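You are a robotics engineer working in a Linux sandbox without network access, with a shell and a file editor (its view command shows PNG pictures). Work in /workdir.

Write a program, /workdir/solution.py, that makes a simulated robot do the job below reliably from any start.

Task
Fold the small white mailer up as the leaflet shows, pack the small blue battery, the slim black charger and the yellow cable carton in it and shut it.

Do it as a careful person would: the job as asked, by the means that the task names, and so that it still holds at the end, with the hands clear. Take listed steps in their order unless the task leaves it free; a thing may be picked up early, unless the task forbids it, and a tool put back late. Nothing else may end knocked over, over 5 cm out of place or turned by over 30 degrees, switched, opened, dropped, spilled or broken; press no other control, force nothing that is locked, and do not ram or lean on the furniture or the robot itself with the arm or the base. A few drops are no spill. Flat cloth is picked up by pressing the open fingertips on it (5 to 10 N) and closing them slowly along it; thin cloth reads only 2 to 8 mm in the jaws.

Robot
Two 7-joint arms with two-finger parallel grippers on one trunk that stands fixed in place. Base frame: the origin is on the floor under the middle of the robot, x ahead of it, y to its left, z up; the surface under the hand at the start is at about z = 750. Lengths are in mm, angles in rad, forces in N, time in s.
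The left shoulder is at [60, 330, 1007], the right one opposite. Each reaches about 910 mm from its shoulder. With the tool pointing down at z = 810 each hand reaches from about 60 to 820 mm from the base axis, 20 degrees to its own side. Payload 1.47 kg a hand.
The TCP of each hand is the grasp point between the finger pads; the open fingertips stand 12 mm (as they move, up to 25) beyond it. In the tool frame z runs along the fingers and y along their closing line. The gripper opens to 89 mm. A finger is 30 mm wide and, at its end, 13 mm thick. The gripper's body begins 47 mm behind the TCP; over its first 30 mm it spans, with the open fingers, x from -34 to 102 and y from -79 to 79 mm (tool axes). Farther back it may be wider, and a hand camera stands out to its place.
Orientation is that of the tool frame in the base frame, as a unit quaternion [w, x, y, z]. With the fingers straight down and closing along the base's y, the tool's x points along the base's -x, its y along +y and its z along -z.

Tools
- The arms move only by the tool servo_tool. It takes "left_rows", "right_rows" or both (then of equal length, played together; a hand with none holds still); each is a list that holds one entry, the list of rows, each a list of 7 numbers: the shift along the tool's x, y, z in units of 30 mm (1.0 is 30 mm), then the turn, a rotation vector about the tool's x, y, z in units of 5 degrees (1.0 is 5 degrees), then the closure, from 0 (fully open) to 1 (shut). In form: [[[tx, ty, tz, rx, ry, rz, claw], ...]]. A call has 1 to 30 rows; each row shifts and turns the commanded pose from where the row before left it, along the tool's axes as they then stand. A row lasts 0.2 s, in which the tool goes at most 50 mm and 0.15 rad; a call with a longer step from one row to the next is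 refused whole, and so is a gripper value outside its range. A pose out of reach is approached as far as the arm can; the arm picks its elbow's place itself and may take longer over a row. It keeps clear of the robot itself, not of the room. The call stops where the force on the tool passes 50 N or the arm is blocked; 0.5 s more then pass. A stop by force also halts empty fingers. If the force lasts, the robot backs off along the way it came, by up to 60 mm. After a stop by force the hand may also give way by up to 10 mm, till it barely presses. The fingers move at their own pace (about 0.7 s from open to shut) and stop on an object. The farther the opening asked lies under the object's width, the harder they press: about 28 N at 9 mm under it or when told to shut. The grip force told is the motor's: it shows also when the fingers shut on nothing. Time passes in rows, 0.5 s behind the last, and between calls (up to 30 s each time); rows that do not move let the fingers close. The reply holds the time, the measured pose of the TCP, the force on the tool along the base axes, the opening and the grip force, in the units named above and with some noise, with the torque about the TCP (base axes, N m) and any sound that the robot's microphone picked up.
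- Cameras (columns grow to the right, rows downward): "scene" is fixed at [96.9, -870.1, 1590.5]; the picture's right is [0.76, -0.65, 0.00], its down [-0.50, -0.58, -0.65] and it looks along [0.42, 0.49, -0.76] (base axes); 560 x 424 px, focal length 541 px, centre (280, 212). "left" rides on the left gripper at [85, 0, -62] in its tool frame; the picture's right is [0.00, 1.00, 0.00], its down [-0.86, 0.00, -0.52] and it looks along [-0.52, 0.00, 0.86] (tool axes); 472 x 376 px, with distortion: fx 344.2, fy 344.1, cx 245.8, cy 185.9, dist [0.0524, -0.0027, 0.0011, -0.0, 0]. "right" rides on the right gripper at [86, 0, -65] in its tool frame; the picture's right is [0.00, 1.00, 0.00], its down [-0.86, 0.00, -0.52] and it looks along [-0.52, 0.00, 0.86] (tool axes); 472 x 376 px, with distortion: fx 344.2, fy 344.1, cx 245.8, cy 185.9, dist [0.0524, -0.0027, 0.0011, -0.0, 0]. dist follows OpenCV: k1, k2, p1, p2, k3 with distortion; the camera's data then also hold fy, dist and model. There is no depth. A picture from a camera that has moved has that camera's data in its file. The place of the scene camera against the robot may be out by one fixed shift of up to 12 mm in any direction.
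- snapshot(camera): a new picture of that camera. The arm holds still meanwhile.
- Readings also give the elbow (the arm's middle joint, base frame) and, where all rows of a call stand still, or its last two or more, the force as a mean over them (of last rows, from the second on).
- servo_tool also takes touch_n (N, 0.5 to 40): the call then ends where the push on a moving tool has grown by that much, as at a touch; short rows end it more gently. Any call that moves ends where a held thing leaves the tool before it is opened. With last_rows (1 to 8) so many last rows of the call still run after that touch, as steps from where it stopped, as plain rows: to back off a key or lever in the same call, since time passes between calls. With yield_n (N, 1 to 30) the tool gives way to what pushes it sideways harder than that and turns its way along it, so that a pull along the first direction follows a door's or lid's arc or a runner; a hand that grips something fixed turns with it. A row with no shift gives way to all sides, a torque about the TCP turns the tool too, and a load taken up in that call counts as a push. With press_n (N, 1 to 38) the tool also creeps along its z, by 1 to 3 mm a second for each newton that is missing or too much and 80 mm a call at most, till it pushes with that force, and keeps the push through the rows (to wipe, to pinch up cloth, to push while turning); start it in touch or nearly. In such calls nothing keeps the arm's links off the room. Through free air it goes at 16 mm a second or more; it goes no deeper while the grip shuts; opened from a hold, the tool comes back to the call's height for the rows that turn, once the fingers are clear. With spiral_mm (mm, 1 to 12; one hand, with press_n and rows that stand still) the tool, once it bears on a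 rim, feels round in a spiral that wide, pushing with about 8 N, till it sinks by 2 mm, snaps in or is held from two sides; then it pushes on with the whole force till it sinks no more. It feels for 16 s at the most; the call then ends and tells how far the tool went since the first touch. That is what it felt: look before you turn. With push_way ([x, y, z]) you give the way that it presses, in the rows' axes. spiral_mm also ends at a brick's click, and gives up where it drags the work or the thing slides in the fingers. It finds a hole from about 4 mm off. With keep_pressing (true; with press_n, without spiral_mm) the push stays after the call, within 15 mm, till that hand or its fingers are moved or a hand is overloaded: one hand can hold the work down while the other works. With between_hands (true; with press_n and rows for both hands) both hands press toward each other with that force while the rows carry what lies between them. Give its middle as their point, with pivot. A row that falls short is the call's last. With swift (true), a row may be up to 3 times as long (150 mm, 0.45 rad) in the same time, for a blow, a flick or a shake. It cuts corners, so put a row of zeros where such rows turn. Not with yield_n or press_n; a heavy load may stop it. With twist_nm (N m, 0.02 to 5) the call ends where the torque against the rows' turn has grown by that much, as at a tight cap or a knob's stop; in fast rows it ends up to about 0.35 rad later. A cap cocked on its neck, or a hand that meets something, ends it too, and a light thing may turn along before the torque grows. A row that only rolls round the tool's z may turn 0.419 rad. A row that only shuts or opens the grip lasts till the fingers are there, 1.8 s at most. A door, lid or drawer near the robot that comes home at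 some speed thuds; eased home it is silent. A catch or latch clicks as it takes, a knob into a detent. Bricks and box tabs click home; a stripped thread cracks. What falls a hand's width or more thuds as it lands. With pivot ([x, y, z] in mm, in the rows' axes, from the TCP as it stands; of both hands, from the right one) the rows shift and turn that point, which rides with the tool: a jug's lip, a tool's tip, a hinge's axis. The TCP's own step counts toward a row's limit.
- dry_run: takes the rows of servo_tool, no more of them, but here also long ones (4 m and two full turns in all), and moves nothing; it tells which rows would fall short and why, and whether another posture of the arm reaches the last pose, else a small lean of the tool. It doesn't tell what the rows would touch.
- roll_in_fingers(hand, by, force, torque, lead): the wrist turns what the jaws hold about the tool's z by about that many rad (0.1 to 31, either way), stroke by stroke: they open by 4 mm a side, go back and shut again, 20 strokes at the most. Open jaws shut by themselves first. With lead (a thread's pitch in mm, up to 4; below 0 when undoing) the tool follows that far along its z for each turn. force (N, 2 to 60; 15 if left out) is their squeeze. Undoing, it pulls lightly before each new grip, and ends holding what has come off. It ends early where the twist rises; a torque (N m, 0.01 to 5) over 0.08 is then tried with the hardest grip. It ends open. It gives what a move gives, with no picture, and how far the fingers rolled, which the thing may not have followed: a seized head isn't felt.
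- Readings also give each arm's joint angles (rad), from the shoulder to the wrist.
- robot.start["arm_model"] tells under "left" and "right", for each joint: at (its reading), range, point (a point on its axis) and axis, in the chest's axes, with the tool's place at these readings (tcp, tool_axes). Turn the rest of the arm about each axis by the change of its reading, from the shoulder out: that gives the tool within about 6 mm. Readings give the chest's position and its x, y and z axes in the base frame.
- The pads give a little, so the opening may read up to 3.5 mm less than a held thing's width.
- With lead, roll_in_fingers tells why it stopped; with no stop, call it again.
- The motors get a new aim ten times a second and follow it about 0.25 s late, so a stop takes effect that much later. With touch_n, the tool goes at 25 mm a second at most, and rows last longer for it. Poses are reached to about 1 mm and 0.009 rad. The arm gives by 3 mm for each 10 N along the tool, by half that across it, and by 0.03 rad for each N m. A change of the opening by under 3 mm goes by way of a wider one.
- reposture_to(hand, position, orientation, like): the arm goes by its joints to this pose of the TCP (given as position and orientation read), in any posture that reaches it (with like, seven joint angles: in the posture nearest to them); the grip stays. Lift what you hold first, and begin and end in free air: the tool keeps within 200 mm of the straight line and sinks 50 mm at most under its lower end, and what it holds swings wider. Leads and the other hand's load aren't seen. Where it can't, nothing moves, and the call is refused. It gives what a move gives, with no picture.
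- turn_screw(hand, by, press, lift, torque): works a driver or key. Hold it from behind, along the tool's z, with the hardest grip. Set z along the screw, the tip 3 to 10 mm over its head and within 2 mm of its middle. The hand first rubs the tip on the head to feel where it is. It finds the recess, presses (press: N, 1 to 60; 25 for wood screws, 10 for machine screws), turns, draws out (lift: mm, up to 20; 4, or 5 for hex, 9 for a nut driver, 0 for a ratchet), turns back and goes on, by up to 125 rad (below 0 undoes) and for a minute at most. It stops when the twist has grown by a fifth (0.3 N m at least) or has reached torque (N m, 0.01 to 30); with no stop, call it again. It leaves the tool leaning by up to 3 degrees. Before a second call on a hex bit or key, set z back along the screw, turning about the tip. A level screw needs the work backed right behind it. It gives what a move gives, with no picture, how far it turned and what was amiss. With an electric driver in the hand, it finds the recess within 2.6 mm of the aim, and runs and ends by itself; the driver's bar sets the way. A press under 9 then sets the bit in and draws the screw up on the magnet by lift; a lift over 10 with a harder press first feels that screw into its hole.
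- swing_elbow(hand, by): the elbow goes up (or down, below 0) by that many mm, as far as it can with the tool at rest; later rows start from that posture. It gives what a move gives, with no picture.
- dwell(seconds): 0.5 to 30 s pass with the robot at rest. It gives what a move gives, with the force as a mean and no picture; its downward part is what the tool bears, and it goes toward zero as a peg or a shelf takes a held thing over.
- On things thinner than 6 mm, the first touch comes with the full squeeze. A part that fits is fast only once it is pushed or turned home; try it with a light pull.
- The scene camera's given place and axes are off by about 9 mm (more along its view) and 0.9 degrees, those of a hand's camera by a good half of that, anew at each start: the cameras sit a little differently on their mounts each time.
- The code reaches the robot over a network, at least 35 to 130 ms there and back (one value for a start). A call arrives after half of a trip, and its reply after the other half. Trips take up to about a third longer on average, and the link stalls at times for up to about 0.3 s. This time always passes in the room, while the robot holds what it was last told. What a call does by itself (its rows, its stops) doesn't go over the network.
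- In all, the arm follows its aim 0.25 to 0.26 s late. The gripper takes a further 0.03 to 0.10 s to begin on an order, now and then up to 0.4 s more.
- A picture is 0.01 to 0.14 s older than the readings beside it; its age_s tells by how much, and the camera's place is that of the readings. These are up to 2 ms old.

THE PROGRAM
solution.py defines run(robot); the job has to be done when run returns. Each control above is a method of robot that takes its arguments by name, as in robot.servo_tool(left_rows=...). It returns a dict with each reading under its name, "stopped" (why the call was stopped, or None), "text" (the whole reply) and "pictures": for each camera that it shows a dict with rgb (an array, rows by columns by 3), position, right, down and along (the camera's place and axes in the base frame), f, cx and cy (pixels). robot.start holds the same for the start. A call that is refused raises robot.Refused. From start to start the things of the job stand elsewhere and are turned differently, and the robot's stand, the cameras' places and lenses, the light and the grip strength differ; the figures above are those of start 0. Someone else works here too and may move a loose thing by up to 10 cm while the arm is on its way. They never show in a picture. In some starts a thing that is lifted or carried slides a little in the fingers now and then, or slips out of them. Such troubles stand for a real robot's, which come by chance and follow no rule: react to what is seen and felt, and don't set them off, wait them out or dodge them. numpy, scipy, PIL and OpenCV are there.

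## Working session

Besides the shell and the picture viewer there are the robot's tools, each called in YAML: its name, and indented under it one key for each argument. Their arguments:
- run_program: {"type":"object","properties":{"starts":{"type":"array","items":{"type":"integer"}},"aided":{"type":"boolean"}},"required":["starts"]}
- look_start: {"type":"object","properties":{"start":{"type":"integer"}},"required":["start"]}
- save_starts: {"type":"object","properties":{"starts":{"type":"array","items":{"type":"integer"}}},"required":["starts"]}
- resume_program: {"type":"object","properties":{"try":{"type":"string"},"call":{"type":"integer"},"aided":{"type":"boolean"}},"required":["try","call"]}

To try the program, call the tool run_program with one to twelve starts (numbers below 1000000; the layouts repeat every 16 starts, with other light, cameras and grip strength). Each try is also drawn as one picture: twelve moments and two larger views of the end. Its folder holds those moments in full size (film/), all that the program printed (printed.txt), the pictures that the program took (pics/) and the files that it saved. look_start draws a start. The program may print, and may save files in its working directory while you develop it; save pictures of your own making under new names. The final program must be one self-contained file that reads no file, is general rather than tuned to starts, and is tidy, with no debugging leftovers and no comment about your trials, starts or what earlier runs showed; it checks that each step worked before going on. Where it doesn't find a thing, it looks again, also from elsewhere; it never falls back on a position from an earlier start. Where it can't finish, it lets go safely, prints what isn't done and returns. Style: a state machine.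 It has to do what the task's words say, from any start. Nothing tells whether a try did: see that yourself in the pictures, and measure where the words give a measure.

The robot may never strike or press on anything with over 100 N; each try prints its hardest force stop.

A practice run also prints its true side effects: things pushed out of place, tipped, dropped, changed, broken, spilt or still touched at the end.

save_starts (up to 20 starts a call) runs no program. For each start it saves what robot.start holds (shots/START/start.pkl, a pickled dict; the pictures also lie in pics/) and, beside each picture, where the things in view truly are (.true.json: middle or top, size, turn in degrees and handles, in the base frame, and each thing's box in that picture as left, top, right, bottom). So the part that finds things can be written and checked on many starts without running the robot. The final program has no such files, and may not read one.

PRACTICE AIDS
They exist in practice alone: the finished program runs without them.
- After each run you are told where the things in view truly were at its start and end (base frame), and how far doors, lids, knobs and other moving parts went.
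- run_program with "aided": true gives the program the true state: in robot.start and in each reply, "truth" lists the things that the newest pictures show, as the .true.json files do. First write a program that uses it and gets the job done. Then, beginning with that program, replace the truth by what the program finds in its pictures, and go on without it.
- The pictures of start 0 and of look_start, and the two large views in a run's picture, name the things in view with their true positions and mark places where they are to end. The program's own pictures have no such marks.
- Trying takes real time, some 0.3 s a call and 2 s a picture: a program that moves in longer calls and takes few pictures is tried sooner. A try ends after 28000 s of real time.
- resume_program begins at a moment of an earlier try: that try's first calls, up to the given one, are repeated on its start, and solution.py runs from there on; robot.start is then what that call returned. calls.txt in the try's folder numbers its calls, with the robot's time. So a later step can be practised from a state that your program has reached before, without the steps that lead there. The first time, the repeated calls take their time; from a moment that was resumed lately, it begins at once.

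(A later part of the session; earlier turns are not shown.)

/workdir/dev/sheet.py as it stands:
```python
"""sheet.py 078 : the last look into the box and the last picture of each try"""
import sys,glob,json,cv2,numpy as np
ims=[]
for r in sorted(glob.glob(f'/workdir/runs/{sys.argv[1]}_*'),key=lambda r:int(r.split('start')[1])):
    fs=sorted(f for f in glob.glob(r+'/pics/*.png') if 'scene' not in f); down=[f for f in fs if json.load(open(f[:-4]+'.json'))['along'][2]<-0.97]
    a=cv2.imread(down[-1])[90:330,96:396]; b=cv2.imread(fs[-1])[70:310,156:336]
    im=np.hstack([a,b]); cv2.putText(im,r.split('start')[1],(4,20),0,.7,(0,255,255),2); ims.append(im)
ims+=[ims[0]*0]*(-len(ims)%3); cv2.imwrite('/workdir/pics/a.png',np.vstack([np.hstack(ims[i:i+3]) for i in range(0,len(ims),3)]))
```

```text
truly, at the start (base frame, mm): small white mailer middle [342.0, 128.0, 751.0], turned -119.0 degrees; small blue battery middle [525.0, 342.0, 759.0], turned 60.0 degrees; small white mailer inside top [346.0, 126.0, 753.0], turned -119.0 degrees; slim black charger middle [621.0, -92.0, 758.0], turned 51.0 degrees; yellow cable carton middle [520.0, -169.0, 758.0], turned -167.0 degrees; small white mailer right lid wing middle [437.0, -39.0, 751.0], turned to 0.0 degrees (shut 90.0, open 0.0); small white mailer right back ear middle [361.0, -5.0, 751.0], turned to 0.0 degrees (shut 90.0, open 0.0); small white mailer tuck flap middle [554.0, 11.0, 751.0], turned to -0.0 degrees (shut 90.0, open 0.0); small white mailer lid middle [486.0, 49.0, 751.0], turned to -0.0 degrees (shut 90.0, open 0.0); small white mailer left outer wall middle [400.0, 233.0, 751.0], turned to -0.0 degrees (shut 90.0, open 0.0); small white mailer left wall top middle [417.0, 264.0, 751.0], turned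 to -0.0 degrees (shut 90.0, open 0.0); small white mailer left inner wall middle [434.0, 294.0, 751.0], turned to -0.0 degrees (shut 90.0, open 0.0); small white mailer left front ear middle [323.0, 262.0, 751.0], turned to -0.0 degrees (shut 90.0, open 0.0); small white mailer left back ear middle [466.0, 183.0, 751.0], turned to 0.0 degrees (shut 90.0, open 0.0); small white mailer back wall middle [415.0, 88.0, 751.0], turned to -0.0 degrees (shut 90.0, open 0.0); small white mailer right wall top middle [267.0, -7.0, 751.0], turned to -0.0 degrees (shut 90.0, open 0.0)
truly, at the end (base frame, mm): small white mailer left wall top middle [385.0, 170.0, 815.0], turned to 84.6 degrees (shut 90.0, open 0.0); small white mailer left outer wall middle [385.0, 173.0, 783.0], turned to 89.6 degrees (shut 90.0, open 0.0); small white mailer left lid wing middle [389.0, 162.0, 789.0], turned to 90.4 degrees (shut 90.0, open 0.0); small white mailer left inner wall middle [385.0, 166.0, 784.0], turned to 94.7 degrees (shut 90.0, open 0.0); small white mailer left front ear middle [353.0, 170.0, 784.0], turned to 89.4 degrees (shut 90.0, open 0.0); small white mailer right wall top middle [383.0, 0.0, 814.0], turned to 91.8 degrees (shut 90.0, open 0.0); small white mailer lid middle [387.0, 85.0, 812.0], turned to 93.2 degrees (shut 90.0, open 0.0); small white mailer right outer wall middle [383.0, -4.0, 783.0], turned to 89.5 degrees (shut 90.0, open 0.0); small white mailer right lid wing middle [387.0, 8.0, 789.0], turned to 90.4 degrees (shut 90.0, open 0.0); small white mailer right front ear middle [351.0, 0.0, 784.0], turned to 89.4 degrees (shut 90.0, open 0.0); small white mailer right inner wall middle [383.0, 3.0, 784.0], turned to 87.5 degrees (shut 90.0, open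 0.0); small white mailer back wall middle [436.0, 84.0, 783.0], turned to 89.4 degrees (shut 90.0, open 0.0); small white mailer tuck flap middle [336.0, 85.0, 782.0], turned to 86.0 degrees (shut 90.0, open 0.0); small white mailer front wall middle [330.0, 85.0, 783.0], turned to 84.0 degrees (shut 90.0, open 0.0); mailer leaflet middle [541.0, -461.0, 883.0], turned -89.0 degrees
truly, parts that move: small white mailer right lid wing turns from 90 (shut) to 0 (open) degrees: 0 at the start, 0 to 172 on the way, 90.4 at the end; small white mailer right back ear turns from 90 (shut) to 0 (open) degrees: 0 at the start, -44.1 to 172 on the way, 89.4 at the end; small white mailer tuck flap turns from 90 (shut) to 0 (open) degrees: -0 at the start, -1.3 to 112.1 on the way, 86 at the end; small white mailer lid turns from 90 (shut) to 0 (open) degrees: -0 at the start, -6.7 to 93.3 on the way, 93.2 at the end; small white mailer left outer wall turns from 90 (shut) to 0 (open) degrees: -0 at the start, -0 to 90.8 on the way, 89.6 at the end; small white mailer left wall top turns from 90 (shut) to 0 (open) degrees: -0 at the start, -0 to 95 on the way, 84.6 at the end; small white mailer left inner wall turns from 90 (shut) to 0 (open) degrees: -0 at the start, -0 to 109.4 on the way, 94.7 at the end; small white mailer left front ear turns from 90 (shut) to 0 (open) degrees: -0 at the start, -0.4 to 172 on the way, 89.4 at the end
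The mailer is folded, packed and shut.

start 282: the program ran to its end; ended at 670 s after 334 calls; force stops 0; side effects: none; picture: runs/114_start282/film.png
truly, at the start (base frame, mm): small white mailer middle [409.0, 86.0, 751.0], turned -121.0 degrees; small blue battery middle [665.0, 170.0, 759.0], turned -147.0 degrees; small white mailer inside top [412.0, 84.0, 753.0], turned -121.0 degrees; slim black charger middle [704.0, -88.0, 758.0], turned -147.0 degrees; yellow cable carton middle [539.0, -253.0, 758.0], turned 126.0 degrees; small white mailer left outer wall middle [471.0, 189.0, 751.0], turned to -0.0 degrees (shut 90.0, open 0.0); small white mailer left front ear middle [395.0, 220.0, 751.0], turned to -0.0 degrees (shut 90.0, open 0.0); small white mailer left wall top middle [489.0, 218.0, 751.0], turned to -0.0 degrees (shut 90.0, open 0.0); small white mailer right lid wing middle [498.0, -85.0, 751.0], turned to 0.0 degrees (shut 90.0, open 0.0); small white mailer front wall middle [338.0, 129.0, 751.0], turned to 0.0 degrees (shut 90.0, open 0.0); small white mailer left inner wall middle [507.0, 247.0, 751.0], turned to -0.0 degrees (shut 90.0, open 0.0); small white mailer right back ear middle [423.0, -48.0, 751.0], turned to 0.0 degrees (shut 90.0, open 0.0); small white mailer left back ear middle [534.0, 136.0, 751.0], turned to 0.0 degrees (shut 90.0, open 0.0); small white mailer back wall middle [480.0, 43.0, 751.0], turned to -0.0 degrees (shut 90.0, open 0.0); small white mailer right inner wall middle [311.0, -76.0, 751.0], turned to -0.0 degrees (shut 90.0, open 0.0); small white mailer right wall top middle [329.0, -47.0, 751.0], turned to -0.0 degrees (shut 90.0, open 0.0)
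truly, at the end (base frame, mm): small white mailer left wall top middle [379.0, 154.0, 814.0], turned to 90.6 degrees (shut 90.0, open 0.0); small white mailer left outer wall middle [379.0, 157.0, 783.0], turned to 89.5 degrees (shut 90.0, open 0.0); small white mailer left lid wing middle [383.0, 146.0, 789.0], turned to 90.4 degrees (shut 90.0, open 0.0); small white mailer left inner wall middle [379.0, 150.0, 784.0], turned to 88.7 degrees (shut 90.0, open 0.0); small white mailer left front ear middle [347.0, 154.0, 784.0], turned to 89.4 degrees (shut 90.0, open 0.0); small white mailer right wall top middle [377.0, -16.0, 814.0], turned to 93.1 degrees (shut 90.0, open 0.0); small white mailer lid middle [381.0, 69.0, 812.0], turned to 93.2 degrees (shut 90.0, open 0.0); small white mailer right outer wall middle [377.0, -20.0, 783.0], turned to 89.5 degrees (shut 90.0, open 0.0); small white mailer right lid wing middle [381.0, -8.0, 789.0], turned to 90.6 degrees (shut 90.0, open 0.0); small white mailer right front ear middle [346.0, -16.0, 784.0], turned to 89.4 degrees (shut 90.0, open 0.0); small white mailer right inner wall middle [377.0, -12.0, 783.0], turned to 86.3 degrees (shut 90.0, open 0.0); small white mailer back wall middle [430.0, 68.0, 783.0], turned to 89.4 degrees (shut 90.0, open 0.0); small white mailer tuck flap middle [330.0, 69.0, 782.0], turned to 86.0 degrees (shut 90.0, open 0.0); small white mailer front wall middle [324.0, 70.0, 783.0], turned to 84.5 degrees (shut 90.0, open 0.0); red switch of the socket block middle [430.0, 455.0, 778.0], turned to -12.0 degrees (shut -12.0, open 12.0); mailer leaflet middle [586.0, -538.0, 883.0], turned -93.0 degrees
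truly, parts that move: small white mailer left outer wall turns from 90 (shut) to 0 (open) degrees: -0 at the start, -0 to 90.7 on the way, 89.5 at the end; small white mailer left front ear turns from 90 (shut) to 0 (open) degrees: -0 at the start, -2 to 172 on the way, 89.4 at the end; small white mailer left wall top turns from 90 (shut) to 0 (open) degrees: -0 at the start, -0 to 96.6 on the way, 90.6 at the end; small white mailer right lid wing turns from 90 (shut) to 0 (open) degrees: 0 at the start, 0 to 172 on the way, 90.6 at the end; small white mailer front wall turns from 90 (shut) to 0 (open) degrees: 0 at the start, 0 to 135 on the way, 84.5 at the end; small white mailer left inner wall turns from 90 (shut) to 0 (open) degrees: -0 at the start, -0 to 100.7 on the way, 88.7 at the end; small white mailer right back ear turns from 90 (shut) to 0 (open) degrees: 0 at the start, -45 to 172 on the way, 89.4 at the end; small white mailer left back ear turns from 90 (shut) to 0 (open) degrees: 0 at the start, -45 to 172 on the way, 89.4 at the end
The mailer is folded, packed and shut.
```

```bash
cd /workdir; cmp solution.py dev/final_v9.py && echo same; python3 dev/sheet.py 114; cp pics/a.png pics/sheet114.png; ls runs/114_start269/pics/*.png | tail -32 | xargs -n1 basename | tr '\n' ' '
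```

```text
same
250_right.png 260_right.png 266_right.png 272_right.png 278_right.png 287_right.png 294_right.png 299_right.png 305_left.png 317_left.png 318_right.png 324_left.png 337_left.png 338_right.png 341_left.png 347_left.png 353_left.png 360_right.png 367_left.png 373_left.png 380_left.png 388_right.png 394_right.png 399_right.png 425_left.png 426_right.png 429_left.png 430_right.png 466_left.png 467_right.png 470_left.png 471_right.png 
```

View /workdir/pics/sheet114.png

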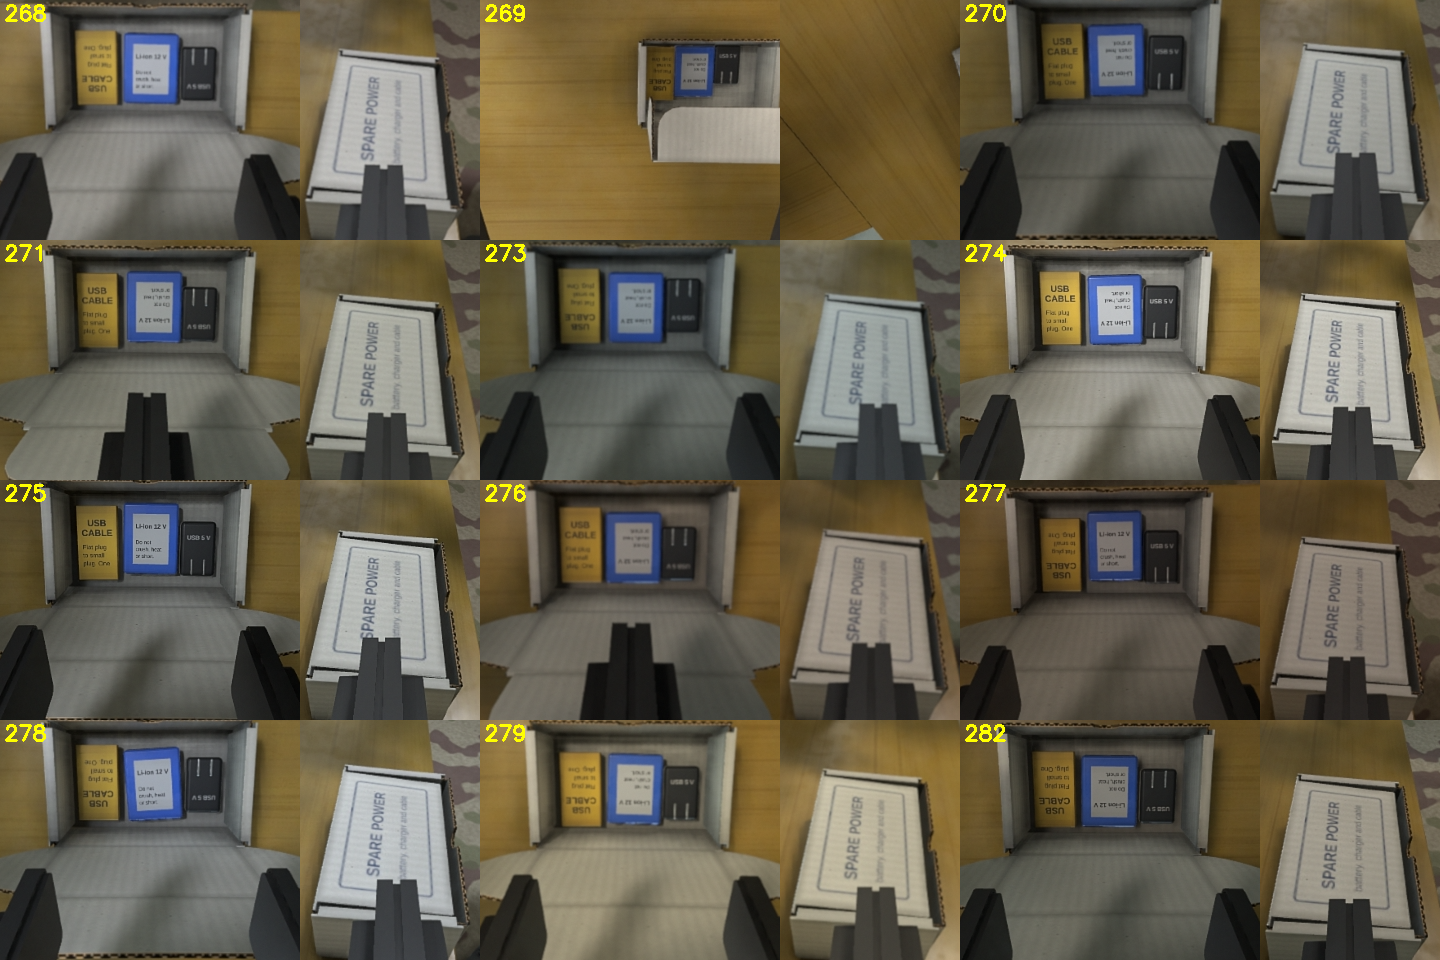

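View /workdir/runs/114_start269/film.png

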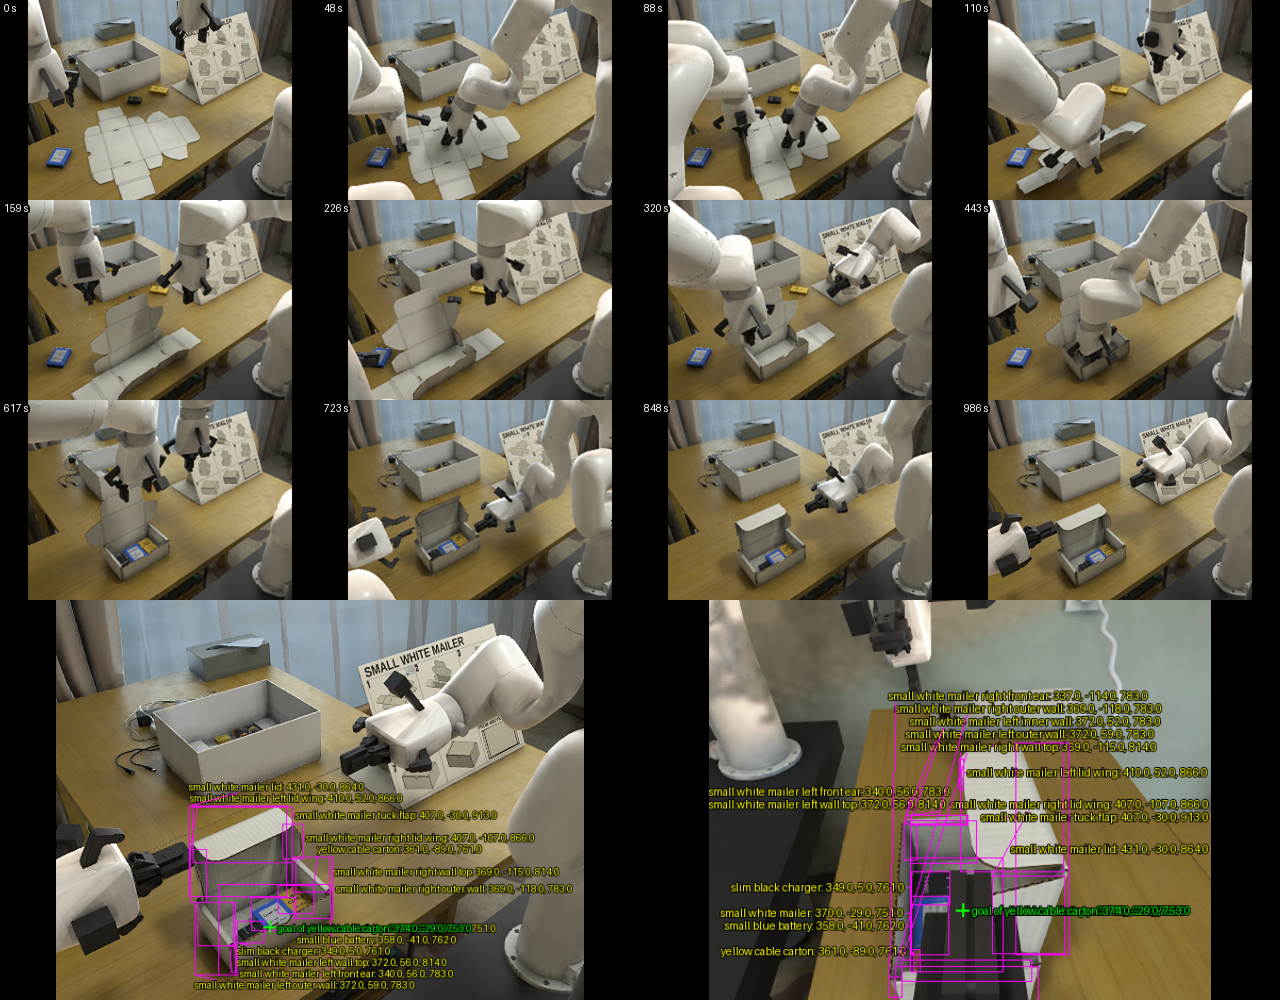

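```bash
cd /workdir && cmp solution.py dev/final_v9.py && echo identical && python3 -m py_compile solution.py && echo compiles && wc -l solution.py && grep -nE "open\(|pickle|truth|np\.load|imread|imwrite|\.save\(" solution.py; grep -n "^import\|^from\|^def run" solution.py
```

```text
identical
compiles
1916 solution.py
8:import itertools
9:import math
10:import re
11:from collections import namedtuple
13:import cv2
14:import numpy as np
15:from scipy.spatial.transform import Rotation
1894:def run(robot):
```

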